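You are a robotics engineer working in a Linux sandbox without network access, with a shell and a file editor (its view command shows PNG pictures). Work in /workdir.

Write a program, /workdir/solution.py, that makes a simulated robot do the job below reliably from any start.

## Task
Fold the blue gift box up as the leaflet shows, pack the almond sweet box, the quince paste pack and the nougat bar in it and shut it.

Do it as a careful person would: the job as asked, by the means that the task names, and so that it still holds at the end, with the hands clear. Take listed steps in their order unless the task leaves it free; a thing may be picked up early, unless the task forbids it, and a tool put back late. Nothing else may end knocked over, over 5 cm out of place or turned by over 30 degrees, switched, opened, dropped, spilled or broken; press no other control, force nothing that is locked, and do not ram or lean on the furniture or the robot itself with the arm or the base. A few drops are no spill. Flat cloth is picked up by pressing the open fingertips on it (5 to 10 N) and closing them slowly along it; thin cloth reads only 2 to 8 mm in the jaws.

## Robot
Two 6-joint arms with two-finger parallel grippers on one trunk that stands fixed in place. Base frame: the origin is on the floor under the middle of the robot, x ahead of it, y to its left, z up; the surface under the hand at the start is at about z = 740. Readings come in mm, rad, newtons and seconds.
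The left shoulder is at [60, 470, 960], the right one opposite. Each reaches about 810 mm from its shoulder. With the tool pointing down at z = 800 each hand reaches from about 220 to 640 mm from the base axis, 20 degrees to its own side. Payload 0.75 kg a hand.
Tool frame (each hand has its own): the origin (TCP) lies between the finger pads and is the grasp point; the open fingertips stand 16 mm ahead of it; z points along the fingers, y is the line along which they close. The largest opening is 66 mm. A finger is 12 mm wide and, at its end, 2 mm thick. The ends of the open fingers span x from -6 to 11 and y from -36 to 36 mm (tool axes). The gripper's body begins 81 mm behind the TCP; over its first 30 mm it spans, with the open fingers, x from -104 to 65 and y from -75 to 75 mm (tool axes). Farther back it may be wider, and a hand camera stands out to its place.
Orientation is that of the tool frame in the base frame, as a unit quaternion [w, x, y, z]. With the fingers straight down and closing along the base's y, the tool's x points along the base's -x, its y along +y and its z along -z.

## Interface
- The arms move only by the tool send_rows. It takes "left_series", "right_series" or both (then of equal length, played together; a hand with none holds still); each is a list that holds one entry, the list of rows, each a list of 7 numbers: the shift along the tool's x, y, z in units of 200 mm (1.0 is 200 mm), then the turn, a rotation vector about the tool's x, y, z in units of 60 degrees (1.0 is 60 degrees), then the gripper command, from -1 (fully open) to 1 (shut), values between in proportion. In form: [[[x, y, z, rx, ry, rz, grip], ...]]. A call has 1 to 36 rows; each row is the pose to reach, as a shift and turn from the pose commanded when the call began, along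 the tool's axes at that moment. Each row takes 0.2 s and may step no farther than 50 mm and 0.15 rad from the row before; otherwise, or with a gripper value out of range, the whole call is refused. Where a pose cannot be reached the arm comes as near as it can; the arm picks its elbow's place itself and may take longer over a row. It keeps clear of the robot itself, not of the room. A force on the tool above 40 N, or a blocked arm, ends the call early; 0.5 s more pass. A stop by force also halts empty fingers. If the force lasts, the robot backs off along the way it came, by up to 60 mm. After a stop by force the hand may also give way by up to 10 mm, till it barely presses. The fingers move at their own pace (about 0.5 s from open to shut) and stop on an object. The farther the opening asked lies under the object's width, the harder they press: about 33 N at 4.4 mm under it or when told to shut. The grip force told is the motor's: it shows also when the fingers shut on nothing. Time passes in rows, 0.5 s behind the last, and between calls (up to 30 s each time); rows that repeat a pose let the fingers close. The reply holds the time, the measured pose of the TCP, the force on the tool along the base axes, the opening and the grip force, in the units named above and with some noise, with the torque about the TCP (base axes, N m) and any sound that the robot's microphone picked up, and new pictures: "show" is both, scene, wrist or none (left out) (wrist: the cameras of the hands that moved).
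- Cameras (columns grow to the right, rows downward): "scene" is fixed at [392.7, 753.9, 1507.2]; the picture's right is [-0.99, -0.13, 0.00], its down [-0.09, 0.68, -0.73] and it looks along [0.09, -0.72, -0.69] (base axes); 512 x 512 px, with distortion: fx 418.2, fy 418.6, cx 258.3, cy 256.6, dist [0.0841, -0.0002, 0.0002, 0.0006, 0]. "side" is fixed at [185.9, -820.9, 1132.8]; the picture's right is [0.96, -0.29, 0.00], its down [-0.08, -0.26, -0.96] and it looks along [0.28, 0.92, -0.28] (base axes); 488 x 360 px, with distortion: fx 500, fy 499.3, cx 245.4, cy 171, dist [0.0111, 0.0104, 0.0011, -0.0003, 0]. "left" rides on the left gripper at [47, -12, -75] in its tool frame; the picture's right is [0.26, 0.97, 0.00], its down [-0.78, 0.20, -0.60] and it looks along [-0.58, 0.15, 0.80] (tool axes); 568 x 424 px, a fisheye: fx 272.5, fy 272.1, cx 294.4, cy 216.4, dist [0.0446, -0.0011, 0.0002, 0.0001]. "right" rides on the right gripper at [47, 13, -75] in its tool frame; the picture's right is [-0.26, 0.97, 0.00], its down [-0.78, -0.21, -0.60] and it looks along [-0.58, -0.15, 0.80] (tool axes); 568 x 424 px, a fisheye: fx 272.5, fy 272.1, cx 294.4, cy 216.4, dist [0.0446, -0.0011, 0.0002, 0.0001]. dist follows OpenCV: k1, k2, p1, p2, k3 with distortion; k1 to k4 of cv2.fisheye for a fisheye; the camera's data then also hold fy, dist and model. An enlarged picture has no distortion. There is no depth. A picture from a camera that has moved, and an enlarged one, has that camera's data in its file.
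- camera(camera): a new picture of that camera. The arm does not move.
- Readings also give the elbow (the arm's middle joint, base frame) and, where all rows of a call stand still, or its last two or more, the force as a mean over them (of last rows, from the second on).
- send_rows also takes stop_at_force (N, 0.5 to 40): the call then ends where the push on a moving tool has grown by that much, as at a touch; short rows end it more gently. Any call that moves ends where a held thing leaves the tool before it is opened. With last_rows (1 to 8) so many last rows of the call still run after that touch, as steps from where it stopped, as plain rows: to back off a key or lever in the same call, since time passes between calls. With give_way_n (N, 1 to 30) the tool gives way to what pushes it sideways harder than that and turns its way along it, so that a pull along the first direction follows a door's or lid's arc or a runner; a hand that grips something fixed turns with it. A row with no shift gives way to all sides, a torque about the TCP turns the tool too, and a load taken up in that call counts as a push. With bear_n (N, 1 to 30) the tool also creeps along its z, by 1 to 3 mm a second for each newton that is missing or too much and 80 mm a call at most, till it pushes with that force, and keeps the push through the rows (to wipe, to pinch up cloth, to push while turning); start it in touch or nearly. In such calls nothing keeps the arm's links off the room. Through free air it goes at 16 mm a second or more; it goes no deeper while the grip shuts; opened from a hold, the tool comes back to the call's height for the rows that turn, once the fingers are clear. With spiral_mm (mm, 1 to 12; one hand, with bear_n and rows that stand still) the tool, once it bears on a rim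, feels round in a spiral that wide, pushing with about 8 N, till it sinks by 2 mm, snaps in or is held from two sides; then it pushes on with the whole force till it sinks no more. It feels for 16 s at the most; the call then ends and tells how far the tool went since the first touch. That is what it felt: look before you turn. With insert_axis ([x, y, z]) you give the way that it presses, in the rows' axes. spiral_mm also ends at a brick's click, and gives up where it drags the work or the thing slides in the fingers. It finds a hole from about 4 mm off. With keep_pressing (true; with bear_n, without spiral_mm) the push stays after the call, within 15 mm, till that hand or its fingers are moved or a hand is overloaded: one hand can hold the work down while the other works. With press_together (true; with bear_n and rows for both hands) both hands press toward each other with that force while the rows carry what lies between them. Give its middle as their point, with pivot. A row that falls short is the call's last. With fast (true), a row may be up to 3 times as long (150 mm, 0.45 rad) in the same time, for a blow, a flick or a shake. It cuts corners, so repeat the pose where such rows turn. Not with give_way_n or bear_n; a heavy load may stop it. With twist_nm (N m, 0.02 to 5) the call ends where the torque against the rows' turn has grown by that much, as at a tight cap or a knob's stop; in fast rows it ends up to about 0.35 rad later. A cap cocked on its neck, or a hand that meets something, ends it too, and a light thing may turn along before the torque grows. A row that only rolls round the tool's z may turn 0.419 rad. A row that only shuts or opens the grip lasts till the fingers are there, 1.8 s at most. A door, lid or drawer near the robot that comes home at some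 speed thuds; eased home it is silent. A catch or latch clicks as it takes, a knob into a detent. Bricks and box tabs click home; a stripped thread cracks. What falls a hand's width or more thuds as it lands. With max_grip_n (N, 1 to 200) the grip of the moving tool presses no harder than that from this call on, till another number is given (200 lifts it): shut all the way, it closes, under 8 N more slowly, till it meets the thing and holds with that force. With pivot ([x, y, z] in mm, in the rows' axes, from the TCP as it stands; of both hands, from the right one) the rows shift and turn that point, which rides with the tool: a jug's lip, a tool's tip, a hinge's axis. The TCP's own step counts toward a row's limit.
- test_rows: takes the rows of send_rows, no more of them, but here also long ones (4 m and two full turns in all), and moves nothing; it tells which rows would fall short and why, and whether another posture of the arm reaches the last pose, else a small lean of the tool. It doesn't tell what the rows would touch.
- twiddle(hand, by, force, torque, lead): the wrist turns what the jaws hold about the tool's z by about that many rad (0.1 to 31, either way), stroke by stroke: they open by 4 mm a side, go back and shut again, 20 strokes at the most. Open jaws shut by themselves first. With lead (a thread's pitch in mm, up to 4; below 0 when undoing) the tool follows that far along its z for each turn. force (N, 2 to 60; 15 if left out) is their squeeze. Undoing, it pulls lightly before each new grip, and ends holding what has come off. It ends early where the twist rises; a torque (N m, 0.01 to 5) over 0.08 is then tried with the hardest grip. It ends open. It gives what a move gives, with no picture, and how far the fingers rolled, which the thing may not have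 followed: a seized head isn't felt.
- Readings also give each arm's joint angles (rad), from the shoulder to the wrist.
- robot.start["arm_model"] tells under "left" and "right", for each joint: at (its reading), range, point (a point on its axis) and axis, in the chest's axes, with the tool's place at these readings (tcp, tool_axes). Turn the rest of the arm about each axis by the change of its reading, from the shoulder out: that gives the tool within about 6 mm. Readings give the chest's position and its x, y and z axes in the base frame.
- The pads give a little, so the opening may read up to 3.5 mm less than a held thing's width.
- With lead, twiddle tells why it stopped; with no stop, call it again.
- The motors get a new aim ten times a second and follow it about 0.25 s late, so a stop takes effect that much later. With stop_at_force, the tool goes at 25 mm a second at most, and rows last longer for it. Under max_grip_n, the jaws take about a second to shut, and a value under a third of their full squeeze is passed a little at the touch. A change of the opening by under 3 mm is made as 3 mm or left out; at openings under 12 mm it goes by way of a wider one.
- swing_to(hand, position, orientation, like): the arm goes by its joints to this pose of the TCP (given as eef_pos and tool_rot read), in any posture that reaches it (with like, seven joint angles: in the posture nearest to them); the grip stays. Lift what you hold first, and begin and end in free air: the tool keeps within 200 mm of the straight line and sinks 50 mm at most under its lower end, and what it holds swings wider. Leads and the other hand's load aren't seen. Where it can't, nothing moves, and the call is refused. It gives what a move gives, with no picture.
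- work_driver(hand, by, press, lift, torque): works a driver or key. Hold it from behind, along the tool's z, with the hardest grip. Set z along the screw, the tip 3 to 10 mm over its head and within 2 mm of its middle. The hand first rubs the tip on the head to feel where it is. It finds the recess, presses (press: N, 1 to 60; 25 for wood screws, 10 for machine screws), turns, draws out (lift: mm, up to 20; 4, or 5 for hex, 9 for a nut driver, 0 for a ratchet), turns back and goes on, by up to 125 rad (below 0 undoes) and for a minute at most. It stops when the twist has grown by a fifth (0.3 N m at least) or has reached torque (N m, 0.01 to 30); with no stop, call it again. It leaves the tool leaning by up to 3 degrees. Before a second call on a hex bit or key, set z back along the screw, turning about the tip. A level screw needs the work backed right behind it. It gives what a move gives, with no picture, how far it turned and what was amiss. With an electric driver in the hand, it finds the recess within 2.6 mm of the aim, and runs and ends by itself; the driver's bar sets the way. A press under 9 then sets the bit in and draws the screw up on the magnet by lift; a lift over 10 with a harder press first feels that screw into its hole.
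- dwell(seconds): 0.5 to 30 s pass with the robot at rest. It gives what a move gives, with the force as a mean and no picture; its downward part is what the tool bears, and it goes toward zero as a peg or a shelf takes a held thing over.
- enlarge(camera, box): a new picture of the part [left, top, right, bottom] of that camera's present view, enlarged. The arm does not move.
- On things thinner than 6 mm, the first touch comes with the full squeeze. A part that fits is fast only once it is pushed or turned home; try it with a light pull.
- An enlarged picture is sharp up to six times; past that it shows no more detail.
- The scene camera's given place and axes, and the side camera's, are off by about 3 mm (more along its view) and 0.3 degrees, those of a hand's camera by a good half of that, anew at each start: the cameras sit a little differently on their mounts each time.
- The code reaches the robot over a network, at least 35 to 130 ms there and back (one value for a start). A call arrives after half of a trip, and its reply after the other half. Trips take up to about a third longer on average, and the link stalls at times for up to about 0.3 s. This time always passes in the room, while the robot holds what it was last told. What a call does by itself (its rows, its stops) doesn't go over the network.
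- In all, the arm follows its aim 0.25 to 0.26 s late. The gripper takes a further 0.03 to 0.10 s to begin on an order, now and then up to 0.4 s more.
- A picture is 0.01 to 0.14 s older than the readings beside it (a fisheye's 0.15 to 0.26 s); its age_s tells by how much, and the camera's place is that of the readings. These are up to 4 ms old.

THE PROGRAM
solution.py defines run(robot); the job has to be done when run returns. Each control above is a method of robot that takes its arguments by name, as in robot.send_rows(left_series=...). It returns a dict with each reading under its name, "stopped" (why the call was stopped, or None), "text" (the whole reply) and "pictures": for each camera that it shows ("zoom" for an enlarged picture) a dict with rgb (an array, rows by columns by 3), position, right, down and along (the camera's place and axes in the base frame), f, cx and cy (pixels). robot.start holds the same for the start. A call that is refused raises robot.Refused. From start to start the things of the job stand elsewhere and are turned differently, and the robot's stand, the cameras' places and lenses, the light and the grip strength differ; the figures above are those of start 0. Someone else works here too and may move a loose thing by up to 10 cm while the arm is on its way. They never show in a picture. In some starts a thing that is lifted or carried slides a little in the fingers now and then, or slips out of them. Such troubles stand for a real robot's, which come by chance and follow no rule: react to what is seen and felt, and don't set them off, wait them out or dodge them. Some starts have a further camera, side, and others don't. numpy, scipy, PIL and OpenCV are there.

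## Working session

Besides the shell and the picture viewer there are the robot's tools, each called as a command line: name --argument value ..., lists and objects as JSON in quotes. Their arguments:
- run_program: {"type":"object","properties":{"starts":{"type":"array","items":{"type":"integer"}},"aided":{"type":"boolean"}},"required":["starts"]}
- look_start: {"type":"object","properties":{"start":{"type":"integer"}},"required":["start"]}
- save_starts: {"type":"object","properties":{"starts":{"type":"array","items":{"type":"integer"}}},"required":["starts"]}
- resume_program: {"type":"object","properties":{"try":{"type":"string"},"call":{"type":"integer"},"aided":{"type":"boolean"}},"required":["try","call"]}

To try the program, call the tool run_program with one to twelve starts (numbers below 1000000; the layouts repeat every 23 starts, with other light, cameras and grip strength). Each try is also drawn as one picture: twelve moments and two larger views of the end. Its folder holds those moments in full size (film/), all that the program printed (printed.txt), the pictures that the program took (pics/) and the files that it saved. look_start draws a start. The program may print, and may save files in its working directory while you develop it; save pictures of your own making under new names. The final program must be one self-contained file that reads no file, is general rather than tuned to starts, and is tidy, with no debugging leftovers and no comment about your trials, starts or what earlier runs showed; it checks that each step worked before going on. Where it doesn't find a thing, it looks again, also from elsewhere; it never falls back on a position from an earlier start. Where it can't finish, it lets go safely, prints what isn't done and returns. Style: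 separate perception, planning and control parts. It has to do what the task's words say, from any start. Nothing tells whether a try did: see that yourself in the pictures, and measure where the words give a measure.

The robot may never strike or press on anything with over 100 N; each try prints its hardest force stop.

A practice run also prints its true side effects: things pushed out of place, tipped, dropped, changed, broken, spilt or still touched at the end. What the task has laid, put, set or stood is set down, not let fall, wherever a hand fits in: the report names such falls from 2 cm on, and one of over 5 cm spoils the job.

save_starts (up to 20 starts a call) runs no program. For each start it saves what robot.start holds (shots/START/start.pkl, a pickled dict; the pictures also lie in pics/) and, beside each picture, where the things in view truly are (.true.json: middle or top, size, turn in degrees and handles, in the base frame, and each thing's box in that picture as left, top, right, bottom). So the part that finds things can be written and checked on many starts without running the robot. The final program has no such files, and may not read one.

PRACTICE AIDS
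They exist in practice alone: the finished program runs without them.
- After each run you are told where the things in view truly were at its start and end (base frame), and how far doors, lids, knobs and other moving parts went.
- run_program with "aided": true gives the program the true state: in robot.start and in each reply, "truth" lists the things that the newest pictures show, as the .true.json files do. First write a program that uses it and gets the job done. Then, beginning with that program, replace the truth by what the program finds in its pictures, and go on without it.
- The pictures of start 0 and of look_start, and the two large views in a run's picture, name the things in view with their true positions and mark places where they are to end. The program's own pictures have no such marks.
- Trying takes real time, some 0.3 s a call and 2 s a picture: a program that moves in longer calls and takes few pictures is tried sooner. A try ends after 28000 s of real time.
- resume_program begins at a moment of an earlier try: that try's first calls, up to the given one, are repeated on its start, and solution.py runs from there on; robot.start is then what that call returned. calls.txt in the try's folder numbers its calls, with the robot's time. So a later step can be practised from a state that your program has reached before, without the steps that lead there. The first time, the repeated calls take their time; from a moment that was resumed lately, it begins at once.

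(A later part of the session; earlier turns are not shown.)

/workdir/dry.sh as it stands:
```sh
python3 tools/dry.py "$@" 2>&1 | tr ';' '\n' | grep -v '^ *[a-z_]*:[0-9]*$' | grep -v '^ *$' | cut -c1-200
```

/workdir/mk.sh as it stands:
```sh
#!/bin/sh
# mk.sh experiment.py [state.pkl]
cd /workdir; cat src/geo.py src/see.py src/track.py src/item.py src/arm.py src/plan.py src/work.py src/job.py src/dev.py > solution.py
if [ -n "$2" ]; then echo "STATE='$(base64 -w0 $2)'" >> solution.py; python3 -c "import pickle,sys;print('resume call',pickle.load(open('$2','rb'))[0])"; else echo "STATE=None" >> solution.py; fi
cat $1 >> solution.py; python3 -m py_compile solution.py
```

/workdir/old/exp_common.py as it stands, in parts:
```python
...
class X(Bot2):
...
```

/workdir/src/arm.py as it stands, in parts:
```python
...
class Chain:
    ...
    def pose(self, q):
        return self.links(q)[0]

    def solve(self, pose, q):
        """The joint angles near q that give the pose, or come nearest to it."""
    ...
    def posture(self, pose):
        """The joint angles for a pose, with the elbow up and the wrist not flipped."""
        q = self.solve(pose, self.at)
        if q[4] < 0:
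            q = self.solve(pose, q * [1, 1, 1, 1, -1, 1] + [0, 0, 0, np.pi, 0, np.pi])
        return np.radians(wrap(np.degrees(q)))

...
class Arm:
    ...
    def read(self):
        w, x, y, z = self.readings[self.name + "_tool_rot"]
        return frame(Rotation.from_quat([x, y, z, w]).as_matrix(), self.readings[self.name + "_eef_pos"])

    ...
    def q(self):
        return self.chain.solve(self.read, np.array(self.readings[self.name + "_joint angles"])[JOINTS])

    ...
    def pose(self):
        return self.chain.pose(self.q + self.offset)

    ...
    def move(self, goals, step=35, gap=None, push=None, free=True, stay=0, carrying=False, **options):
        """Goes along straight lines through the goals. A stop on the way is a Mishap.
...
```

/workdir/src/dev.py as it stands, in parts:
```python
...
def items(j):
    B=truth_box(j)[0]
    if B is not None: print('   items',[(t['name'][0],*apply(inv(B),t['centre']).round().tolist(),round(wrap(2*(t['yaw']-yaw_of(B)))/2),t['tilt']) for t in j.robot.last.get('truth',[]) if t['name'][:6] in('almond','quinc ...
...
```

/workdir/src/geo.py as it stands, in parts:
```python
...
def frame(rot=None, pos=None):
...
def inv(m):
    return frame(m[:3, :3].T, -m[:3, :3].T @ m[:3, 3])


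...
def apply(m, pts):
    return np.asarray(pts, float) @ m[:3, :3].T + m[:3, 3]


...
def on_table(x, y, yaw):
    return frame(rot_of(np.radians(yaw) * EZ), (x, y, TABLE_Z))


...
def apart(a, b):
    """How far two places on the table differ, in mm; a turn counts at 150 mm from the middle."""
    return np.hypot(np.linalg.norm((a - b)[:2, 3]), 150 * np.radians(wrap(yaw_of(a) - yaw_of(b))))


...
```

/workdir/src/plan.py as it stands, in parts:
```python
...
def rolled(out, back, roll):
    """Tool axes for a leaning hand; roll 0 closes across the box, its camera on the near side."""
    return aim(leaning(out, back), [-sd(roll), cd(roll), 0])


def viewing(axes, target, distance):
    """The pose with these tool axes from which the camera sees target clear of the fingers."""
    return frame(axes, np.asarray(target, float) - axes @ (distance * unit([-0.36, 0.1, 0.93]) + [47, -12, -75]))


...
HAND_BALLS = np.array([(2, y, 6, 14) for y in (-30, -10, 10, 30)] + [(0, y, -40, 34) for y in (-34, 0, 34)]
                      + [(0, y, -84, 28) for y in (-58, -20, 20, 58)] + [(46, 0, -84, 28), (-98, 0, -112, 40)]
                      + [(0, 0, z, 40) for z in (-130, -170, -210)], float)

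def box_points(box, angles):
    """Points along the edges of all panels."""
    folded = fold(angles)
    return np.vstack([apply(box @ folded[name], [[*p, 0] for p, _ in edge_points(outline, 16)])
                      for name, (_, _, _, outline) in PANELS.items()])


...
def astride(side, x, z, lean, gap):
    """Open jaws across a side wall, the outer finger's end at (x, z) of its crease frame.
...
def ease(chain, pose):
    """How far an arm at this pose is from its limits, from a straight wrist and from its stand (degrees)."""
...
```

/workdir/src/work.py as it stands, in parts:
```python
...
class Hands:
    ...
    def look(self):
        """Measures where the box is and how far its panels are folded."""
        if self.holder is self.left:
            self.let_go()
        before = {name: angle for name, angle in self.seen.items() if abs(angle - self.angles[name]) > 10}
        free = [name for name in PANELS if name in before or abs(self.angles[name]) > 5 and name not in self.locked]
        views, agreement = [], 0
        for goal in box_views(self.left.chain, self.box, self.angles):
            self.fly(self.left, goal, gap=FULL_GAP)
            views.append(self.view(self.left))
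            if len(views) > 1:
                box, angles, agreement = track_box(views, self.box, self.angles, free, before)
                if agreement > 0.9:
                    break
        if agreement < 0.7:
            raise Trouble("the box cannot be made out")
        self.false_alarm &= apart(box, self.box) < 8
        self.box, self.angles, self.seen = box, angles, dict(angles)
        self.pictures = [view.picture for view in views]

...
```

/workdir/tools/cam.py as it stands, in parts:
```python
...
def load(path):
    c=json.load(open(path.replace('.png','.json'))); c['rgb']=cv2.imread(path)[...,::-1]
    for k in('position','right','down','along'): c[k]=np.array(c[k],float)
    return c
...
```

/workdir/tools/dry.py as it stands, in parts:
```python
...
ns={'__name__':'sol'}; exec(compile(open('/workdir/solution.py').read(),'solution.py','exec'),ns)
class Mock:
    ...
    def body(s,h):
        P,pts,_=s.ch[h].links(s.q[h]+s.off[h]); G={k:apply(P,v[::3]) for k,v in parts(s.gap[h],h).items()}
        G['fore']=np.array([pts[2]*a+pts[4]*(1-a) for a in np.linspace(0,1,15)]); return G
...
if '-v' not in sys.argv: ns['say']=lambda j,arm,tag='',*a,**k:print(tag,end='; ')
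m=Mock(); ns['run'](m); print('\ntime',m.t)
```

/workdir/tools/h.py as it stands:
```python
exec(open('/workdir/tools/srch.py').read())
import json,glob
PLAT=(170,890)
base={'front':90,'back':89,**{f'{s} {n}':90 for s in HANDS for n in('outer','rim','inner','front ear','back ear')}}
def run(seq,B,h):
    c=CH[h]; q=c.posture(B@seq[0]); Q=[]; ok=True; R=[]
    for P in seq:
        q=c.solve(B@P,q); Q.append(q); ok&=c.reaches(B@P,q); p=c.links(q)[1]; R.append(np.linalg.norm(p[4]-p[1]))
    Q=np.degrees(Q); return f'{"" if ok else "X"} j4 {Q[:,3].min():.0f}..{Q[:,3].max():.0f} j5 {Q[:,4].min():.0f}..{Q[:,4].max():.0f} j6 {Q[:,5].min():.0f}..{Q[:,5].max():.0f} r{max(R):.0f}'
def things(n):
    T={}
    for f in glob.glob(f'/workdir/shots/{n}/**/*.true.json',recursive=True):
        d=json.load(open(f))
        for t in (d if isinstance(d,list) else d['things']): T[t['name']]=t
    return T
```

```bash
            raise Mishap("the jaws have not shut on the lid")

    def raise_back(self):
        """Stands the back wall up by the lid."""
        arm, out = self.left, self.box[:3, 0]

        def through(*keys):
            """Keys are (back wall's angle, lid's slope, pull along the lid, push across the wall, push down)."""
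            way = sweep(*keys)
            arm.move([self.box @ lid_grip(b, s) for b, s in way[:, :2]], step=10,
                     push=[pull * (cd(s) * out + sd(s) * EZ) + push * (cd(b) * EZ - sd(b) * out) - down * EZ
                           for b, s, pull, push, down in way])

        keys = [(12, 25, 0, 0, 0), (35, 35, 3, 1.5, 0), (55, 35, 3, 2, 0), (60, 22, 2, 2, 0), (88, 42, 0, 2.5, 5),
                (102, 56, 0, 1.5, 8)]
        self.hold_down(self.right, pressing([10, 25, CARD], 28, 145, 0))
        back, slope = self.angles["back"], self.angles["back"] + self.angles["lid"]
        if slope < 20 and back < 20:
            self.take_lid()
        else:
            self.approach(arm, self.box @ lid_grip(back, slope, 185), self.box @ lid_grip(back, slope), 50)
            arm.jaws(0, rows=4)
            keys = [(back, slope, 0, 0, 0)] + [key for key in keys if key[0] > min(back, 100)]
        self.angles.update({"back": 90, "lid": -28, "tuck": 11, "left back ear": -40, "right back ear": -40})
        through(*keys)
        self.let_go()
        through(keys[-1], (112, 68, 0, 0.5, 8), (135, 90, 0, 0, 6))
        through((135, 90, 0, 0, 6), (150, 103, 0, 0, 18))
        self.link.wait(1.5 * SETTING_TIME)
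        through((150, 103, 0, 0, 4), (125, 97, 0, 0, 1), (88, 62, 0, 0, 1))
        arm.jaws(30)
        arm.move(self.box @ lid_grip(88, 62, 185), step=20)

    def hold_for(self, side):
        """The right hand holds the box while the left one builds that side."""
        if side == "right":
            self.hold_down(self.right, pressing([-10, 64, CARD], 38, 92, 25))
        else:
            self.hold_front(self.right, 25, 12)

    def fold_ear(self, side, wall, to=148):
        arm, name, wall_angle = self.left, f"{side} {wall} ear", np.clip(self.angles[wall], 80, 88)

        def pose(angle):
            return self.box @ behind_ear(side, wall, wall_angle, angle)[0]

        self.hold_for(side)
        start = min(self.angles[name] - 19, 45)
        self.approach(arm, drawn_back(pose(start), 100), pose(start), behind_ear(side, wall, 90, start)[1])
        self.angles[name] = 88
        stops = [start] + [angle for angle in (10, 45, 90, to) if angle > start]
        for way in (sweep(a, b, step=10) for a, b in zip(stops, stops[1:])):
            arm.move([pose(a) for a in way], gap=[behind_ear(side, wall, 90, a)[1] for a in way], step=9)
        self.link.wait(SETTING_TIME)
        aside = frame(pos=SIDE[side] * 20 * self.box[:3, 1]) @ pose(105)
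        arm.move([pose(a) for a in sweep(to, 105, step=15)] + [aside], step=15)
        self.lift_off(arm, 60)

    def expect_flap(self, side, outer, rim, inner):
        self.angles.update({f"{side} outer": outer, f"{side} rim": rim, f"{side} inner": inner})

    def lift_flap(self, side):
        """Bends the outer wall up from under the inner one, so that the flap stays off the table."""
        arm = self.left

        def through(*keys, step=7, speed=12):
            way = sweep(*keys, step=step)
            arm.move([self.box @ under_flap(side, *key) for key in way], gap=way[:, 5], step=speed)

        self.hold_for(side)
        start = [self.box @ astride(side, x, z, 45, 66) for x, z in ((142, 15), (138, 4), (113, 4))]
        self.approach(arm, start[0], start[1], FULL_GAP)
        self.expect_flap(side, 40, 5, 26)
        arm.settle()
        arm.move(start[2], step=6)
        through((0, 0, 15, 20, 45, 66), (30, 8, 28, 20, 45, 66))
        through((30, 8, 28, 20, 45, 66), (60, 15, 35, 22, 40, 66), (90, 22, 42, 24, 30, 50))
        through((90, 22, 42, 24, 30, 50), (35, 5, 25, 22, 45, 66), (25, 0, 10, -15, 45, 66), step=12, speed=20)

    def crease_rim(self, side):
        """Pushes the flap upright by the corner between rim and inner wall, and presses the rim down.

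        Without this, the inner wall's crease takes nearly the whole turn and the tabs stay too high.
        """
        arm = self.left

        def pose(*key):
            return self.box @ butting(side, *key)

        self.hold_for(side)
        self.approach(arm, pose(100, 42, 60), pose(75, 38, 60), 0)
        self.expect_flap(side, 52, 48, 26)
        arm.move([pose(*key) for key in sweep((75, 38, 60), (48, 46, 60), (30, 60, 58), (10, 68.5, 56))], step=10)
        arm.settle()
        keys = [(1.2, 70.8, 50), (-0.5, 70.8, 42), (-2.3, 70.2, 32), (-4, 68.2, 18), (-4.5, 65, 0)]
        arm.move([pose(*key) for key in keys], step=3,
                 push=[force * pose(*key)[:3, 2] for key, force in zip(keys, (4, 10, 15, 17, 17))])
        self.link.wait(SETTING_TIME / 2)
        arm.move([arm.goal, pose(0, 75, 0), pose(25, 85, 10), pose(70, 90, 30)], step=15)

    def roll_flap(self, side):
        """One finger stands the outer wall up, the other turns the inner wall down into the box."""
        arm = self.left

        def through(*keys, step):
            way = sweep(*keys, step=step)
            arm.move([self.box @ astride(side, *key) for key in way], gap=way[:, 3], step=10)

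        self.hold_for(side)
        self.fly(arm, self.box @ astride(side, 100, 25, 65, 66), gap=FULL_GAP)
        self.expect_flap(side, 90, 85, 95)
        through((100, 25, 65, 66), (58, 37, 65, 66), (16, 43, 65, 66), (4, 50, 40, 58), (2.5, 55, 15, 54),
                (2.5, 52, 0, 51), (2.5, 35, 0, 50), (2.5, 22, 0, 42), (2.5, 15, 0, 34), step=6)
        through((2.5, 15, 0, 34), (3.5, 16, -3, 24), (4.5, 17.5, -5, 14), step=4)
        arm.move(self.box @ astride(side, 2.5, 17.5, -2, 10), gap=0, stay=5)
        note("   pinch", arm.gap)
        arm.move([self.box @ astride(side, 10, z, 0, 26) for z in (17, 17, 17, 78)], gap=26)

    def press_rim(self, side):
        """Presses the tabs home."""
        arm = self.left
        over, on = (self.box @ butting(side, -3.5, z, -8, 180) for z in (78, 65))
        self.hold_for(side)
        self.fly(arm, over, gap=0)
        arm.settle(1)
        arm.move([raised(on, 2), on], push=[-3 * EZ, -20 * EZ], step=2, stay=2)
        arm.move([on, raised(over, 6)])

    def start_wing(self, arm):
        """Bends a wing part of the way in the jaws: a mere push would only swing the lid."""
        lid, name = self.angles["lid"], f"{arm.name} wing"
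        now = (lid, self.angles[name])
        self.take(arm, wing_grip(arm.name, *now), gap=60)
        self.angles.update({"lid": -22, name: 52})
        arm.move([self.box @ wing_grip(arm.name, *key) for key in sweep(now, (-18, now[1] + 15), (-16, 96))])
        self.link.wait(SETTING_TIME / 2)
        arm.move([self.box @ wing_grip(arm.name, *key) for key in sweep((-16, 96), (-22, 52))])
        self.release(arm, 55)

    def fold_wing(self, arm, to):
        """One finger turns the wing forwards while the other goes behind the lid; they pinch it."""
        lid, name, pinch = self.angles["lid"], f"{arm.name} wing", 4.5 + 42 * sd(to)

        def through(*keys, step=7):
            way = sweep(*keys, step=step)
            arm.move([self.box @ behind_wing(arm.name, *key) for key in way], gap=way[:, 4], step=12)

        start = (lid - 3, min(self.angles[name] - 28, 50), 36, 0, 60)
        pose = self.box @ behind_wing(arm.name, *start)
        self.approach(arm, drawn_back(pose, 40), pose, 50)
        self.angles[name] = 88
        through(start, (lid, 60, 35, 0, 66), (lid, 90, 34, 0, 66))
        through((lid, 90, 34, 0, 66), (lid, 125, 38, 0, 50))
        through((lid, 125, 38, 0, 50), (lid + 2, 145, 42, 0, 34), (lid + 4, to, 42, 0, pinch))
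        self.link.wait(SETTING_TIME)
        through((lid + 4, to, 42, 0, pinch), (lid + 4, 125, 44, 0, 60), (lid + 2, 90, 44, 0, 66),
                (lid + 2, 60, 52, 0, 66), step=14)
        arm.move(drawn_back(arm.goal, 50))

    def fold_tuck(self):
        arm, now = self.left, (self.angles["lid"], self.angles["tuck"])
        self.hold_front(self.right)
        self.take(arm, tuck_grip(*now), gap=FULL_GAP)
        self.angles.update(lid=-22, tuck=48)
        arm.move([self.box @ tuck_grip(*key) for key in sweep(now, (-22, 104))])
        arm.move([self.box @ tuck_grip(*key) for key in sweep((-22, 104), (-22, 52), step=10)])
        self.release(arm, 60)

    def shut_lid(self):
        """Pinches the corner between lid and tuck, leads the tuck in, and presses the lid down.

        The right hand stands behind the box, which would otherwise slide away from the push on the tuck.
        """
        arm = self.left

        def through(pose, *keys):
            way = sweep(*keys, step=5)
            arm.move([self.box @ pose(*key[:-1]) for key in way], gap=way[:, -2], step=10,
                     push=[key[-1] * self.box[:3, :3] @ [sd(key[0]), 0, -cd(key[0])] for key in way])

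        self.make_room(arm)
        lid, tuck = self.angles["lid"], self.angles["tuck"]
        start = (lid - 4, tuck - 14, -10, 60, 0)
        pose = self.box @ on_tuck(*start[:-1])
        self.approach(arm, raised(pose, 30), pose, 60)
        through(on_tuck, start, (lid + 14, 68, -10, 60, 2))
        through(on_tuck, (lid + 14, 68, -10, 60, 2), (20, 90, -8, 60, 3))
        self.angles.update(lid=90, tuck=90)
        aside = self.box @ frame(pos=[0, -110, 20]) @ behind_box(25)
        self.fly(self.right, aside, gap=0)
        self.right.move([self.box @ behind_box(clear) for clear in (20, 1)], step=20)
        self.right.settle(1)
        through(on_tuck, (20, 90, -8, 60, 3), (32, 112, -2, 54, 5))
        through(on_tuck, (32, 112, -2, 54, 5), (45, 113, 11, 43, 4))
        through(on_lid, (45, 11, 43, 4), (56, 22, 43, 3))
        through(on_lid, (56, 22, 43, 3), (67, 31, 43, 3))
        through(on_lid, (67, 31, 43, 3), (69, 22, 66, 0))
        through(on_lid, (69, 22, 66, 0), (93, 12, 66, 0))
        arm.move(arm.goal, push=-6 * EZ)
        self.right.move([self.box @ behind_box(25), aside])
        self.link.wait(SETTING_TIME)
        arm.move(raised(arm.goal, 50))
        self.park(self.right)

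    def pack(self, name):
        arm, size = self.right, ITEMS[name].size
        self.make_room(arm)
        place = self.find(name)
        grip = picking(arm.chain, place, size)
        self.fly(arm, raised(grip, 50), gap=size[1] + 18)
        self.closer(name, place)
        arm.move(grip)
        arm.settle()
        arm.jaws(0, rows=7, max_grip_n=6.5)
        arm.move(raised(grip, 60), carrying=True)
        goal = self.box @ in_box(name) @ item_grip(size)
        self.fly(arm, raised(goal, 100), then=[raised(goal, 72)], carrying=True)
        arm.settle(1)
        self.in_hand(name)
        arm.move(raised(goal, 20), step=15, carrying=True)
        arm.settle(1)
        arm.move(goal, step=7, stay=1)
        arm.jaws(size[1] + 5, max_grip_n=200)
        arm.move([drawn_back(goal, 25), raised(drawn_back(goal, 25), 70)], step=15)
        self.contents[name] = in_box(name)
        self.park(arm)


# ---------------------------------------------------------------- the job
TRIES = 4


class Job(Steps):
    def attempt(self, what, station, step, done):
        """Does a step at a station, and looks; again if it is not done."""
        for _ in range(TRIES):
            if done():
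                return
            try:
                self.bring(station)
                step()
            except Mishap as mishap:
                print(f"Trying to {what}: {mishap}")
                self.withdraw()
            self.look()
        if not done():
            raise Trouble(f"could not {what}")

    def bend(self, name, least, station, step):
        self.attempt(f"fold the panel '{name}'", station, step, lambda: self.angles[name] > least)

    def find_blank(self):
        if not any(self.survey() for _ in range(TRIES)):
            raise Trouble("the flat box is not to be seen")
        self.look()

    def lift_edges(self):
        for name, station in (("left inner", "flaps"), ("right inner", "flaps"), ("front", "ends"), ("tuck", "ends")):
            self.bend(name, 11, station, lambda: self.pry(name))

    def raise_walls(self):
        self.bend("front", 76, "ends", self.raise_front)
        self.bend("back", 76, "back", self.raise_back)

    def build_side(self, side):
        outer, rim, inner = (f"{side} {part}" for part in ("outer", "rim", "inner"))

        def curl():
            return self.angles[rim] + self.angles[inner]

        def lock():
            if self.angles[outer] < 78 or curl() < 155:
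                self.roll_flap(side)
            if self.left.gap > 20:
                self.press_rim(side)

        for wall in ("back", "front"):
            self.bend(f"{side} {wall} ear", 70, side, lambda: self.fold_ear(side, wall))
        self.bend(outer, 25, side, lambda: self.lift_flap(side))
        self.attempt(f"crease the {side} wall's rim", side, lambda: self.crease_rim(side), lambda: curl() > 50)
        clicks = self.link.clicks
        self.attempt(f"roll the {side} inner wall in", side, lambda: self.roll_flap(side),
                     lambda: self.angles[outer] > 78 and curl() > 155)
        self.press_rim(side)
        self.attempt(f"press the {side} tabs home", side, lambda: self.press_rim(side),
                     lambda: self.link.clicks > clicks)
        built = dict.fromkeys((outer, rim, inner, f"{side} front ear", f"{side} back ear"), 90.0)
        self.locked.update(built)
        self.angles.update(built)
        self.seen.update(built)

    def pack_items(self):
        for name in ITEMS:
            self.attempt(f"pack the {name}", "packing", lambda: self.pack(name), lambda: name in self.contents)

    def fold_lid_flaps(self):
        def right_wing():
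            self.hold_front(self.left)
            if self.angles["right wing"] < 35:
                self.start_wing(self.right)
            self.fold_wing(self.right, 161 if self.seen["right wing"] < 65 else 166)
            self.park(self.right)

        def start_left_wing():
            self.hold_front(self.right)
            self.start_wing(self.left)

        def left_wing():
            self.hold_front(self.right)
            self.fold_wing(self.left, 161 if self.seen["left wing"] < 65 else 166)

        self.bend("right wing", 78, "lid", right_wing)
        self.bend("left wing", 35, "lid", start_left_wing)
        self.bend("tuck", 35, "lid", self.fold_tuck)
        self.bend("left wing", 78, "lid", left_wing)

    def shut(self):
        self.bend("lid", 84, "lid", self.shut_lid)

    def stages(self):
        return [("find the flat box", self.find_blank),
                ("lift the edges of its flaps", self.lift_edges),
                ("raise its front and back walls", self.raise_walls),
                ("build its right side", lambda: self.build_side("right")),
                ("build its left side", lambda: self.build_side("left")),
                ("pack the sweets", self.pack_items),
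                ("fold the lid's wings and tuck flap", self.fold_lid_flaps),
                ("shut the lid", self.shut)]
E
python3 - <<'E'
s=open('/workdir/src/job.py').read()
i=s.index('        def lock():'); k=s.index('        for wall in ("back", "front")')
s=s[:i]+s[k:]
open('/workdir/src/job.py','w').write(s)

s=open('/workdir/src/plan.py').read()
s=s.replace('''def crease(name, angles, along):''','''def survey_view(hand, index, box):
    y = np.clip(box[1, 3] + 20, 140, 220) if hand == "left" else -np.clip(box[1, 3] - 80, 20, 110)
    *axes, distance = SURVEY[hand][index]
    return for_hand(hand, viewing(rolled(*axes), [380, y, TABLE_Z], distance))


def box_views(chain, box, angles):
    """Poses from which the left hand sees the whole box."""
    points = box_points(box, angles)
    middle = (points.min(0) + points.max(0)) / 2
    distance = 150 + 0.72 * np.linalg.norm(points - middle, axis=1).max()
    for out, back, roll in ((0, 0, 0), (35, 0, 0), (5, 10, -75), (25, -15, 60)):
        options = [viewing(rolled(out + more, back + away, roll), middle, distance)
                   for away in (0, 10, 20, -12) for more in (0, 15)]
        yield max(options, key=lambda pose: min(ease(chain, pose), 10))


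# Where the box has to stand for each part of the work, as (x, y, yaw), after the places on the way there.
STATIONS = {"flaps": [(345, 265, 0)],
            "ends": [(345, 265, 30), (380, 160, 90)],
            "back": [(385, 105, 90)],
            "right": [(368, 218, 158)],
            "left": [(410, 225, 150), (425, 215, 90), (410, 190, 30), (385, 150, -13)],
            "packing": [(340, 118, 45)],
            "lid": [(335, 106, -12)]}
# Points over the part of the table where the board with the sweets stands.
BOARD_SIDE = np.array([(x, y, TABLE_Z + 35) for x in range(280, 640, 30) for y in range(-400, 30, 30)])


def way_to(station, box):
    *via, goal = STATIONS[station]
    yaw = wrap(yaw_of(box) - 70) + 70
    return [on_table(*place) for place in via if (yaw - place[2]) * (place[2] - goal[2]) > 0] + [on_table(*goal)]


def dragging(chain, box, places):
    """Open fingertips on the blank, where the arm is most at ease on the whole way."""
    way = [box] + spaced(box, places, 80, 0.4)
    options = [tool_at([*spot, CARD], -EZ, closing) @ frame(pos=[-TIP_MIDDLE, 0, 0])
               for spot in ((176, 95), (88, 50), (0, 0)) for closing in (EX, EY, -EX)]
    return max(options, key=lambda hold: min(18, *(ease(chain, place @ hold) for place in way)))


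def crease(name, angles, along):''')
s=s.replace('''def lifting(radius, angle, lean, gap=FULL_GAP, flip=1, sideways=0.0):''','''# For the panels that are pried up: the place along the crease, the panel's length, and which finger is outside.
PRYING = {"left inner": (0, 62, 1), "right inner": (0, 62, -1), "front": (30, 62.8, -1), "tuck": (0, 56.4, 1)}


def prying(name, wide, angle, gap):
    """Jaws that were opened so wide across a panel, tilted about the inner finger's end."""
    along, length, flip = PRYING[name]
    foot = np.array([length + 4.5 - wide, 0, CARD / 2])
    upright = tool_at(foot, -EZ, flip * EX, -flip * gap / 2) @ frame(pos=[-TIP_MIDDLE, 0, 0])
    return crease(name, {}, along) @ turn(-EY, angle, foot) @ upright


def lifting(radius, angle, lean, gap=FULL_GAP, flip=1):''')
s=s.replace('''    z = -np.array([sd(lean), np.tan(np.radians(sideways)), cd(lean)])
    pose = tool_at(tip, z, flip''','''    pose = tool_at(tip, [-sd(lean), 0, -cd(lean)], flip''')
s=s.replace('''def sweep(*keys, step=7):''','''def lid_grip(back, slope, depth=90):
    return gripping("lid", {"back": back, "lid": slope - back}, (120 + depth, 0), (-1, 0), -1)


def under_tuck(tuck, depth, gap):
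    """Open jaws, the lower finger so far under the tuck flap of the slightly lifted lid."""
    grip = gripping("tuck", {"back": 12, "lid": 13, "tuck": tuck}, (286.4 - depth, 0), (-1, 0), -1)
    return grip @ frame(pos=[0, 1.5 - gap / 2, 0])


def sweep(*keys, step=7):''')
s=s.replace('''# For each ear, keys of''','''def under_flap(side, outer, rim, inner, depth, lean, gap):
    """The outer finger's end under the inner wall, so far from its edge."""
    folded = fold({"left outer": outer, "left rim": rim, "left inner": inner})["left inner"]
    x, _, z = apply(inv(crease("left outer", {}, 0)) @ folded, [0, 220 - depth, 0])
    return astride(side, x, z, lean, gap)


# For each ear, keys of''')
s=s.replace('''def tuck_grip(hand, lid, tuck, slant=55, flip=1):
    """The jaws on that hand's corner of the tuck flap."""
    spot = np.array([262.4, 49]) - 16 * np.array([cd(slant), sd(slant)])
    return for_hand(hand, gripping("tuck", {"back": 89, "lid": lid, "tuck": tuck}, spot, (-cd(slant), -sd(slant)), flip))
''','''def side_grip():
    """The jaws on the finished right wall, from above."""
    return for_hand("right", tool_at([-5, 85, 30], -EZ, -EY) @ frame(pos=[-TIP_MIDDLE, 0, 0]))


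def tuck_grip(lid, tuck):
    """The jaws on the left corner of the tuck flap."""
    inwards = -np.array([cd(55), sd(55)])
    return gripping("tuck", {"back": 89, "lid": lid, "tuck": tuck}, (262.4, 49) + 16 * inwards, inwards)
''')
i=s.index('def in_box(')
s=s[:i]+'''def in_box(name):
    """Where an item is released. Near a side wall it is tilted, so that the fingers clear the wall."""
    (_, width, _), v, height = ITEMS[name].size, *PACKED[name]
    tilt = np.sign(v) * np.interp(abs(v) + width / 2, [50, 66], [0, 16])
    return frame(pos=[1, v, CARD + height]) @ turn(EX, tilt, [0, -np.sign(v) * width / 2, 0])
'''
s=s.replace('''def in_box(name):''','''# Where each item lies across the box, and how far over the floor it is released.
PACKED = {"almond sweet box": (-41, 1.5), "quince paste pack": (43.5, 1.5), "nougat bar": (2.5, 5)}


def in_box(name):''')
open('/workdir/src/plan.py','w').write(s)

s=open('/workdir/src/geo.py').read()
s=s.replace('''def wrap(a):''','''def levelled(m):
    return on_table(*m[:2, 3], yaw_of(m))


def wrap(a):''').replace('import re\n','import re\nfrom collections import namedtuple\n')
open('/workdir/src/geo.py','w').write(s)

s=open('/workdir/src/arm.py').read()
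s=s.replace('''    @property
    def gap(self):''','''    @property
    def height(self):
        """Of the fingers' ends over the table."""
        return apply(self.goal, TIP * EZ)[2] - TABLE_Z

    @property
    def gap(self):''')
open('/workdir/src/arm.py','w').write(s)

s=open('/workdir/src/track.py').read()
s=s.replace('''def track_box(views, box, angles, free, doubts=()):
    """The box's place and angles, and how well they explain the views (0 to 1).

    Each doubt gives other angles for some creases: those that they have if the last step failed.
    """
''','''def track_box(views, box, angles, free, before):
    """The box's place and angles, and how well they explain the views (0 to 1).

    before gives other angles for some creases: those that they still have if the last step failed.
    """
    doubts = [{name: angle} for name, angle in before.items()] + [before] * (len(before) > 1)

''').replace('''        for doubt in doubts:
''','''        for doubt in doubts[::-1]:
''')
open('/workdir/src/track.py','w').write(s)

s=open('/workdir/src/see.py').read()
i=s.index('def calibrate(')
s=s[:i]+'''def calibrate(arms, views):
    """Fits the arms' joint offsets and camera mounts to views (picture, the blank as seen, weight).

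    Returns the blank's place, and how far each view disagrees with it.
    """
    spread = np.r_[np.radians([1, 0.5, 0.5, 2.5, 2.5, 3]), 1.2, 1.2, 1.2, 0.3, 0.3, 0.3]
    roots = [np.linalg.cholesky(np.linalg.inv(4 * np.linalg.inv(weight) + 0.02 * np.eye(6))).T for _, _, weight in views]
    taken = {hand: [picture for picture, _, _ in views if picture.hand == hand] for hand in HANDS}
    tips = {hand: find_tips(pictures) for hand, pictures in taken.items()}

    def own(x):
        return dict(zip(HANDS, x[:24].reshape(2, 12) * spread))

    def errors(x):
        for (picture, seen, _), root in zip(views, roots):
            p = own(x)[picture.hand]
            camera = arms[picture.hand].camera_pose(picture.q, picture.given, p[:6], twist(p[6:]))
            e = inv(camera) @ on_table(*x[24:]) @ inv(seen)
            yield root @ np.r_[e[:3, 3], 100 * vec_of(e[:3, :3])]

    def misfit(x):
        out = [x[:24], *errors(x)]
        for hand, p in own(x).items():
            px = taken[hand][0].pixels(apply(inv(arms[hand].camera @ twist(p[6:])), finger_tips(hand)))
            out.append((px - tips[hand]).ravel() / 0.6)
        return np.concatenate(out)

    first = views[0][0].pose @ views[0][1]
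    x = least_squares(misfit, np.r_[np.zeros(24), first[:2, 3], yaw_of(first)], loss="cauchy", f_scale=3.0, max_nfev=20).x
    for hand, p in own(x).items():
        arms[hand].recalibrate(p[:6], twist(p[6:]))
    return on_table(*x[24:]), [np.linalg.norm(e) for e in errors(x)]
'''
open('/workdir/src/see.py','w').write(s)
E
cat > src/item.py <<'E'


# ---------------------------------------------------------------- perception: the sweets
Item = namedtuple("Item", "size")
ITEMS = {"almond sweet box": Item((80, 45, 18)),
         "quince paste pack": Item((70, 40, 18)),
         "nougat bar": Item((95, 30, 20))}


def item_corners(name, margin=0):
    """In the item's frame, which has its origin under the item's middle and x along it."""
    length, width, height = ITEMS[name].size
    return cuboid(np.array([-length / 2, -width / 2, 0]) - margin, np.array([length / 2, width / 2, height]) + margin)
E
python3 - <<'E'
s=open('/workdir/src/dev.py').read()
i=s.index('def save(j,name):'); k=s.index('def shot(')
s=s[:i]+'''def save(j,name):
    st={k:v for k,v in j.__dict__.items() if k not in('link','left','right','holder','pictures')}; st['holder']=j.holder and j.holder.name
    arms={a.name:{k:v for k,v in a.__dict__.items() if k not in('link','readings','chain','other')} for a in(j.left,j.right)}
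    R=j.link.robot; start={k:R.start[k] for k in('arm_model','chest position')}; start['pictures']={h:{**R.start['pictures'][h],'rgb':np.zeros((424,568,0))} for h in HANDS}
    st['clicks']=j.link.clicks
    pickle.dump((R.n,st,arms,start,{k:v for k,v in j.link.readings.items() if k not in('pictures','truth','text')}),open(f'state_{name}.pkl','wb'))
'''+s[k:]
i=s.index('def dataset(')
s=s[:i]+'''def packed_pic(p): return {**p.__dict__,'rgb':cv2.imencode('.png',p.rgb)[1].tobytes()}
def true_items(j): return {t['name']:(j.G@frame(pos=[0,0,t['centre'][2]-t['size'][2]/2-740])@on_table(*t['centre'][:2],t['yaw']),t['tilt']) for t in j.robot.last.get('truth',[]) if t['name'] in ITEMS}
def record(j,kind,pics,**more):
    B,tilt=truth_box(j); pickle.dump(dict(pics=[packed_pic(p) for p in pics],box=None if B is None else j.G@B,known=truth_angles(j),items=true_items(j),**more),open(f'{kind}_{j.robot.n:04d}.pkl','wb'))
Hands.robot=property(lambda s:s.link.robot); Hands.readings=property(lambda s:s.link.readings); Hands.G=np.eye(4)
_track=track_box; LAST={}
def track_box(views,box,angles,free,before):
    out=_track(views,box,angles,free,before); LAST.update(views=views,args=(box,dict(angles),free,before),out=out); return out
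_view=Hands.view
def view(j,arm,hidden=()):
    v=_view(j,arm,hidden); v.hidden=[*arm.other.bodies(),*[apply(j.box@p,item_corners(n,3)) for n,p in j.contents.items()],*hidden]; LAST['view']=v; TRUE.update(truth_angles(j)); return v
Hands.view=view; TRUE={}; FALLBACK=True
_look=Hands.look
def look(j):
    t=time.process_time(); TRUE.clear(); LAST.pop('out',None)
    try: _look(j)
    except Trouble:
        if not(FALLBACK and TRUE): raise
    B,tilt=truth_box(j); b,a,s=LAST['out']; free=LAST['args'][2]; txt=''
    if B is not None:
        if not hasattr(j,'gauged'): j.G=b@inv(B); j.gauged=True; txt='G %s'%np.r_[(b-B)[:2,3],yaw_of(j.G)]
        e=inv(j.G@B)@b; txt+=' e(%.0f %.0f %.0f)'%(*e[:2,3],yaw_of(e)); A={k:v for k,v in TRUE.items() if k in PANELS}
        def err(k):
            if k.endswith('inner'): r=k[:-5]+'rim'; return a[k]+a[r]-A[k]-A.get(r,a[r])
            return 0 if k.endswith('rim') or k in j.locked else a[k]-A[k]
        txt+=' t%.0f'%tilt if tilt else ''
        txt+=' '+' '.join(f'{short(k)}={v:.0f}'+(f'({err(k):+.0f})' if abs(err(k))>4 else '') for k,v in sorted(A.items()) if abs(v-SEEN.get(k,0))>4 or abs(err(k))>7); SEEN.update({k:v for k,v in A.items() if abs(v-SEEN.get(k,0))>4})
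        if FALLBACK and(apart(j.G@B,b)>7 or max(abs(err(k)) for k in A)>18 or s<.7):
            txt+=' SYNC'; j.box=j.G@B; j.angles.update(A); j.seen=dict(j.angles)
    else: txt=' '.join(f'{short(k)}={a[k]:.0f}' for k in LAST['args'][3])
    record(j,'look',[v.picture for v in LAST['views']],hidden=[v.hidden for v in LAST['views']],args=LAST['args'],out=LAST['out'],true=dict(TRUE)); save(j,'%04d'%j.robot.n)
    print(f'#{j.robot.n} {b[0,3]:.0f},{b[1,3]:.0f},{yaw_of(b):.0f} {s:.2f}'+('x%d'%len(LAST['views']) if len(LAST['views'])>2 else ''),txt)
Hands.look=look
_glance=Hands.glance
def glance(j,arm,hidden=()):
    LAST.pop('view',None)
    try: _glance(j,arm,hidden)
    finally:
        if 'view' in LAST:
            v=LAST['view']; s,area=v.agreement(j.box,j.angles); record(j,'glance',[v.picture],hidden=[v.hidden],args=(j.box,dict(j.angles)))
            if s<.88: print('   glance %.2f %d'%(s,area))
Hands.glance=glance
def begin(robot):
    if STATE is None:
        j=Job(Proxy(robot)); j.cams={k:{**v,'rgb':np.zeros(v['rgb'].shape[:2]+(0,))} for k,v in robot.start['pictures'].items() if k in('scene','side')}; j.stage=0; return j
    n,st,arms,start,rd=pickle.loads(base64.b64decode(STATE)); p=Proxy(robot,n); p.start={**rd,**robot.start,**start}
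    j=Job(p); j.link.clicks=st.pop('clicks'); j.__dict__.update(st); j.holder=j.holder and getattr(j,j.holder)
    for h in arms: getattr(j,h).__dict__.update(arms[h])
    SEEN.update(j.angles)
    return j
def stages(j,upto=99):
    for i,(what,stage) in enumerate(j.stages()):
        if j.stage<=i<upto: j.stage=i; stage(); j.stage=i+1; print('==',i,'t=%.0f'%j.readings['time_s'])
def run(robot):
    global JOB
    j=JOB=begin(robot)
    try: experiment(j)
    except Trouble as e: print('TROUBLE',e)
    except Exception: print(traceback.format_exc()[-900:])
'''
s=s.replace("ITEMS={}\ndef true_item","TITEMS={}\ndef true_item").replace("ITEMS[name]=t\n    t=ITEMS.get(name)","TITEMS[name]=t\n    t=TITEMS.get(name)").replace("if t['name'].startswith(name)","if t['name'].startswith(name)")
s=s.replace("def true_item(j,name):\n","def true_item(j,name):\n    name=name.split()[0]\n")
s=s.replace("    r=_move(self,goals,*a,**k)\n","    r=_move(self,goals,*a,**k)\n    if not TRACE: return\n")
open('/workdir/src/dev.py','w').write(s)
E
sed -i 's#src/track.py src/arm.py src/plan.py src/job.py#src/track.py src/item.py src/arm.py src/plan.py src/work.py src/job.py#' mk.sh
sed -i "s#('geo','see','track','arm','plan')#('geo','see','track','item','arm','plan')#" tools/lib.py
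python3 - <<'E'
s=open('/workdir/tools/dry.py').read()
s=s.replace("ns['sync']=lambda j,**k:None","""ns['sync']=lambda j,**k:None
def _look(j):
    if j.holder is j.left: j.let_go()
    for g in list(ns['box_views'](j.left.chain,j.box,j.angles))[:int(os.environ.get('VIEWS',2))]: j.fly(j.left,g,gap=66)
    j.seen=dict(j.angles); j.link.clicks+=1
ns['Hands'].look=_look; ns['Hands'].glance=lambda *a,**k:None; ns['record']=lambda *a,**k:None
def _survey(j): j.box=on_table(377,130,0); return True
ns['Steps'].survey=_survey
_pr=ns['Steps'].press_rim
def _press(j,s): _pr(j,s); j.link.clicks+=1
ns['Steps'].press_rim=_press
_take=ns['Arm'].jaws""")
s=s.replace("s.gap[h]=(1-r[6])*33","s.gap[h]=max(2,(1-r[6])*33)")
s=s.replace("'<module>','shift','travel')][:2]","'<module>','shift','travel','call','approach','fly')][:2]")
open('/workdir/tools/dry.py','w').write(s)
E
cat > x/f1.py <<'E'
def find(j,name):
    arm=j.right
    j.fly(arm,for_hand('right',viewing(rolled(0,0,0),[450,210,760],320)),gap=66); record(j,'far',[arm.look()])
    return true_item(j,name)[0]
def closer(j,name,place): record(j,'close',[j.right.look()],name=name)
def in_hand(j,name): record(j,'hand',[j.right.look()],name=name)
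Steps.find=find; Steps.closer=closer; Steps.in_hand=in_hand
def experiment(j): stages(j)
E
sh mk.sh x/f1.py && time BOARD=-60 sh dry.sh | grep -v 'f./board' | cut -c1-170
```

```text
== 0 t=4
   DRY ['pry:15', '<lambda>:0'] left rail/table -3
   DRY ['pry:16', '<lambda>:0'] left rail/table 6
   DRY ['pry:15', '<lambda>:0'] left rail/table -6
   DRY ['pry:16', '<lambda>:0'] left rail/table 8
   DRY ['pry:15', '<lambda>:0'] left rail/table -6
   DRY ['pry:16', '<lambda>:0'] left rail/table 8
   DRY ['pry:15', '<lambda>:0'] left rail/table -3
   DRY ['pry:16', '<lambda>:0'] left rail/table 8
== 1 t=137
   DRY ['settle:3', 'raise_front:12'] right rail/board 7
   DRY ['through:2', 'raise_front:15'] right f+/other rail 23
   DRY ['through:2', 'raise_front:17'] right f+/other rail 19
   DRY ['through:3', 'raise_back:22'] left rail/tuck 5 | left cam/tuck 6
   DRY ['through:3', 'raise_back:24'] left rail/tuck 1 | left cam/tuck 4
== 2 t=248
   DRY ['lead_box:2', 'slide:3'] left hous/RW 5 | left hous/tuck 1 | left rail/lid 2 | left hous/lid 1 | left wrist/lid 5
   DRY ['fold_ear:8', '<lambda>:0'] left hous/RW 8
   DRY ['fold_ear:12', '<lambda>:0'] left cam/RI 9
   DRY ['fold_ear:15', '<lambda>:0'] left hous/RFE 7
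   DRY ['fold_ear:12', '<lambda>:0'] left rail/RW 7
   DRY ['fold_ear:15', '<lambda>:0'] left rail/RW 7
   pinch 2
== 3 t=421
   DRY ['fold_ear:8', '<lambda>:0'] left cam/LI 2 | left hous/LW 7
   DRY ['fold_ear:8', '<lambda>:0'] left UNREACH q[  10   30  140   80   50 -170] 0
   DRY ['fold_ear:12', '<lambda>:0'] left rail/LW 8
   DRY ['fold_ear:15', '<lambda>:0'] left rail/LW 6
   DRY ['crease_rim:16', '<lambda>:0'] left hous/other rail 21
   DRY ['through:2', 'roll_flap:11'] left rail/other cam 14 | left rail/other f+ 15 | left rail/other f- 20
   DRY ['through:2', 'roll_flap:11'] left rail/other f+ 17 | left rail/other f- 22
   DRY ['through:2', 'roll_flap:13'] left rail/other f+ 14 | left rail/other f- 22
   pinch 2
   DRY ['_look:2', 'attempt:11'] left f-/other cam 10 | left rail/other cam 15
== 4 t=609
== 5 t=759
   DRY ['start_wing:6', 'start_left_wing:2'] left cam/other cam 18
   DRY ['_look:2', 'attempt:11'] left f-/other wrist 22
   DRY ['fold_tuck:5', 'attempt:7'] left rail/LW 9
   DRY ['fold_tuck:6', 'attempt:7'] left rail/LW 8
   DRY ['_look:2', 'attempt:11'] left f-/other wrist 19 | left f-/other fore 22
   DRY ['_look:2', 'attempt:11'] left f-/other wrist 23
   DRY ['_look:2', 'attempt:11'] left f-/other wrist 13 | left f-/other fore 18
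   DRY ['_look:2', 'attempt:11'] left f-/other wrist 21 | left f-/other fore 24
== 6 t=945
   DRY ['through:2', 'shut_lid:18'] left rail/tuck 4
   DRY ['through:2', 'shut_lid:27'] left rail/plat 23
   DRY ['through:2', 'shut_lid:29'] left rail/plat 24
   DRY ['shut_lid:31', 'attempt:7'] right rail/board 5
== 7 t=1006
time 1006.0000000000709
real	0m35.433s
user	0m35.324s
sys	0m0.128s
```

```bash
cd /workdir && python3 - <<'E'
s=open('/workdir/src/plan.py').read()
i=s.index('def box_views('); k=s.index('# Where the box has to stand')
s=s[:i]+'''def box_views(chain, other, box, angles):
    """Poses from which the left hand sees the whole box, clear of the other hand at its pose."""
    points = box_points(box, angles)
    middle = (points.min(0) + points.max(0)) / 2
    distance = 150 + 0.72 * np.linalg.norm(points - middle, axis=1).max()
    for out, back, roll in ((0, 0, 0), (38, 0, 0), (5, 10, -75), (25, -15, 60)):
        options = [viewing(rolled(out + more, back + away, roll), middle, distance)
                   for away in (0, 10, 20, -12) for more in (0, 10, 20)]
        yield max(options, key=lambda pose: min(ease(chain, pose), room(pose, other) / 4, 10))


'''+s[k:]
s=s.replace('''def box_points(box, angles):''','''def room(pose, other):
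    """The distance between two hands."""
    a, b, radii = apply(pose, HAND_BALLS[:, :3]), apply(other, HAND_BALLS[:, :3]), HAND_BALLS[:, 3]
    return (np.linalg.norm(a[:, None] - b, axis=2) - radii[:, None] - radii).min()


def box_points(box, angles):''')
open('/workdir/src/plan.py','w').write(s)
s=open('/workdir/src/work.py').read()
s=s.replace('box_views(self.left.chain, self.box, self.angles)','box_views(self.left.chain, self.right.goal, self.box, self.angles)')
open('/workdir/src/work.py','w').write(s)
s=open('/workdir/tools/dry.py').read()
s=s.replace("(j.left.chain,j.box,j.angles)","(j.left.chain,j.right.goal,j.box,j.angles)")
s=s.replace("m=Mock();","""if 'OFF' in os.environ:
    off=np.array(eval(os.environ['OFF']))
    for k,v in ns['STATIONS'].items(): v[-1]=tuple(np.array(v[-1])+off)
m=Mock();""")
s=s.replace("    j.seen=dict(j.angles); j.link.clicks+=1","    j.seen=dict(j.angles)")
open('/workdir/tools/dry.py','w').write(s)
E
sh mk.sh x/f1.py; python3 -c "
exec(open('/workdir/tools/h.py').read()); print(np.degrees(CH['left'].range).T,np.degrees(CH['right'].range).T)"
f(){ OFF="$1" BOARD=-60 sh dry.sh | grep -E 'UNREACH|jump|TROUBLE|other [a-z+-]* -?[0-9]( |$)|other [a-z+-]* 1[0-3]( |$)|plat -?[0-9]( |$)|Error' | cut -c1-150 | sed "s/^/$1/"; }
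(f "0,0,0"; f "15,0,0"; f "0,15,0"; f "0,0,5") > /tmp/a.txt & (f "-15,0,0"; f "0,-15,0"; f "0,0,-5") > /tmp/b.txt; wait; cat /tmp/a.txt /tmp/b.txt
```

```text
[[-175. -104.    2. -175. -105. -175.]
 [ 175.   70.  178.  175.  126.  175.]] [[-175. -104.    2. -175. -105. -175.]
 [ 175.   70.  178.  175.  126.  175.]]
0,0,0   DRY ['fold_ear:8', '<lambda>:0'] left UNREACH q[  10   30  140   80   50 -170] 0
0,0,0   DRY ['_look:2', 'attempt:11'] left f-/other cam 10 | left rail/other cam 15
15,0,0   DRY ['_look:2', 'attempt:11'] left f-/other cam 9 | left rail/other cam 14
15,0,0TROUBLE the left arm does not reach where it has to go
0,15,0   DRY ['fold_ear:8', '<lambda>:0'] left UNREACH q[  10   30  140   80   50 -170] 0
0,15,0   DRY ['_look:2', 'attempt:11'] left f-/other cam 10 | left rail/other cam 15
0,15,0   DRY ['settle:3', 'pack:13'] right UNREACH q[ 70  70  20 -20  70  20] 0
0,15,0   DRY ['pack:15', '<lambda>:0'] right UNREACH q[ 70  70  30 -20  70  20] 0 | right UNREACH q[ 70  70  30 -20  70  30] 0
0,15,0   DRY ['settle:3', 'pack:16'] right UNREACH q[ 70  70  30 -20  70  30] 0
0,15,0   DRY ['pack:17', '<lambda>:0'] right UNREACH q[ 70  70  30 -20  60  30] 0
0,15,0   DRY ['jaws:2', 'pack:18'] right UNREACH q[ 70  70  30 -20  60  30] 0
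0,15,0   DRY ['settle:3', 'pack:16'] right UNREACH q[70 70 30  0 50 20] 0
0,15,0   DRY ['pack:17', '<lambda>:0'] right UNREACH q[70 70 30  0 50 20] 0
0,15,0   DRY ['jaws:2', 'pack:18'] right UNREACH q[70 70 30  0 50 20] 0
0,15,0   DRY ['pack:15', '<lambda>:0'] right UNREACH q[ 70  70  30 -10  60  30] 0
0,15,0   DRY ['settle:3', 'pack:16'] right UNREACH q[ 70  70  30 -10  60  30] 0
0,15,0   DRY ['pack:17', '<lambda>:0'] right UNREACH q[ 70  70  30 -10  60  30] 0
0,15,0   DRY ['jaws:2', 'pack:18'] right UNREACH q[ 70  70  30 -10  60  30] 0
0,15,0   DRY ['shut_lid:22', 'attempt:7'] right UNREACH q[  40   70   40   60   60 -140] 0
0,15,0   DRY ['shut_lid:31', 'attempt:7'] right UNREACH q[  40   70   40   60   60 -140] 0
0,0,5   DRY ['fold_ear:8', '<lambda>:0'] left UNREACH q[  10   30  140   90   40 -180] 0
0,0,5   DRY ['fold_ear:12', '<lambda>:0'] left UNREACH q[  10   30  140   90   40 -180] 0 | left UNREACH q[  10   30  140   90   40 -170] 0
0,0,5   DRY ['through:2', 'roll_flap:11'] left rail/other cam 13 | left rail/other f+ 15 | left rail/other f- 19
0,0,5   DRY ['through:2', 'roll_flap:13'] left rail/other f+ 13 | left rail/other f- 21
0,0,5   DRY ['_look:2', 'attempt:11'] left f-/other cam 13 | left rail/other cam 15
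0,0,5   DRY ['shut_lid:22', 'attempt:7'] right UNREACH q[  40   70   40   60   70 -140] 0
0,0,5   DRY ['settle:3', 'shut_lid:23'] right UNREACH q[  40   70   50   60   70 -140] 0
0,0,5   DRY ['shut_lid:31', 'attempt:7'] right UNREACH q[  40   70   30   60   70 -140] 0
-15,0,0   DRY ['fold_ear:8', '<lambda>:0'] left UNREACH q[  10   30  140   80   50 -180] 0
-15,0,0   DRY ['fold_ear:12', '<lambda>:0'] left UNREACH q[  10   30  140   80   50 -170] 0
-15,0,0   DRY ['_look:2', 'attempt:11'] left f-/other cam 10 | left rail/other cam 15
-15,0,0   DRY ['through:2', 'shut_lid:27'] left rail/plat 9
0,-15,0   DRY ['through:2', 'roll_flap:11'] left rail/other cam 13 | left rail/other f+ 15 | left rail/other f- 20
0,-15,0   DRY ['_look:2', 'attempt:11'] left f-/other cam 10 | left rail/other cam 15
0,0,-5   DRY ['_look:2', 'attempt:11'] left f-/other cam 12 | left rail/other cam 17
0,0,-5   DRY ['let_go:10', 'slide:5'] right rail/plat 25 | right UNREACH q[ 70  40  80   0  30 170] 0
0,0,-5TROUBLE the right arm does not reach where it has to go
```

```bash
cd /workdir && python3 - <<'E'
s=open('/workdir/src/job.py').read()
s=s.replace('''        arm.move([self.box @ astride(side, 10, z, 0, 26) for z in (17, 17, 17, 78)], gap=26)
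''','''        arm.move([self.box @ astride(side, x, z, 0, 26) for x, z in [(10, 17)] * 3 + [(10, 78), (45, 120)]], gap=26)
''')
open('/workdir/src/job.py','w').write(s)
s=open('/workdir/tools/dry.py').read()
s=s.replace("m=Mock();","""LOG=[]
if 'LOG' in os.environ:
    _mv=ns['Arm'].move
    def mv(self,goals,*a,**k):
        G=[goals] if isinstance(goals,np.ndarray) else list(goals); fs=[f.function for f in inspect.stack(0)][1:]; j=ns['JOB']
        if not {'_look','park','find','drag'}&set(fs):
            if 'fly' in fs: G=G[-1:]
            B=j.box
            if 'lead_box' in fs: G=G[-1:]; B=ns['levelled'](G[0]@inv(inspect.stack(0)[1].frame.f_locals['hold']))
            name=[f for f in fs if f not in('move','fly','approach','through','settle','lift_off','take','release','lead_box','make_room','let_go')][0]
            st=min(ns['STATIONS'],key=lambda n:apart(B,on_table(*ns['STATIONS'][n][-1])))
            for g in G[::2]+G[-1:]:
                if np.linalg.norm((inv(B)@g)[:2,3])<(150 if name=='pack' else 900): LOG.append((st,self.name,name,inv(B)@g))
        return _mv(self,goals,*a,**k)
    ns['Arm'].move=mv
import atexit; atexit.register(lambda: LOG and pickle.dump(LOG,open('/tmp/log.pkl','wb')))
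m=Mock();""")
open('/workdir/tools/dry.py','w').write(s)
E
cat > tools/st.py <<'E'
exec(open('/workdir/tools/h.py').read())
import sys,collections
LOG=pickle.load(open('/tmp/log.pkl','rb'))
PT=body('left',40)[0][::6]
def margins(st,place,skip=()):
    B=on_table(*place); out={}; q={}
    for s,h,name,P in LOG:
        if s!=st or name in skip: continue
        c=CH[h]; W=B@P; k=(h,name); qq=c.solve(W,q[k]) if k in q else c.posture(W); q[k]=qq
        if np.linalg.norm(c.pose(qq)[:3,3]-W[:3,3])>1: m=(-9,'far')
        else:
            d=np.degrees(np.minimum(qq-c.range[:,0],c.range[:,1]-qq))*[1,2,.5,1,1,1]; X=apply(W,PT); pl=np.hypot(np.maximum(X[:,0]-170,0),np.maximum(X[:,2]-890,0)).min()
            m=min((d.min(),'J%d'%(d.argmin()+1)),(np.degrees(abs(qq[4]))-10,'sing'),(pl/2,'plat'))
        out[k]=min(out.get(k,(99,'')),m)
    return out
def show(st,place):
    o=margins(st,place); print(st,place,' | '.join(f'{k[0][0]} {k[1]} {v[1]} {v[0]:.0f}' for k,v in sorted(o.items(),key=lambda kv:kv[1])[:4]))
if __name__=='__main__':
    for st,v in STATIONS.items(): show(st,v[-1])
E
sh mk.sh x/f1.py; LOG=1 BOARD=-60 sh dry.sh | tail -1; time python3 tools/st.py
```

```text
time 1009.9000000000715
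flaps (345, 265, 0) l pry sing 16
ends (380, 160, 90) l pry sing 16 | r raise_front sing 18 | l hold_down sing 20 | l slide J3 43
back (385, 105, 90) r hold_down J6 18 | r raise_back J6 19 | l raise_back J3 26 | l take_lid J3 26
right (368, 218, 158) l fold_ear J6 12 | r hold_down sing 12 | r bring sing 14 | l crease_rim J6 28
left (385, 150, -13) l fold_ear J6 1 | l roll_flap sing 7 | r bring J6 13 | r hold_front J6 15
packing (340, 118, 45) r pack J2 12 | r slide J3 26
lid (335, 106, -12) r shut_lid J6 -44 | l shut_lid plat 7 | r slide plat 8 | r hold_front J6 11
real	0m0.925s
user	0m1.045s
sys	0m0.040s
```

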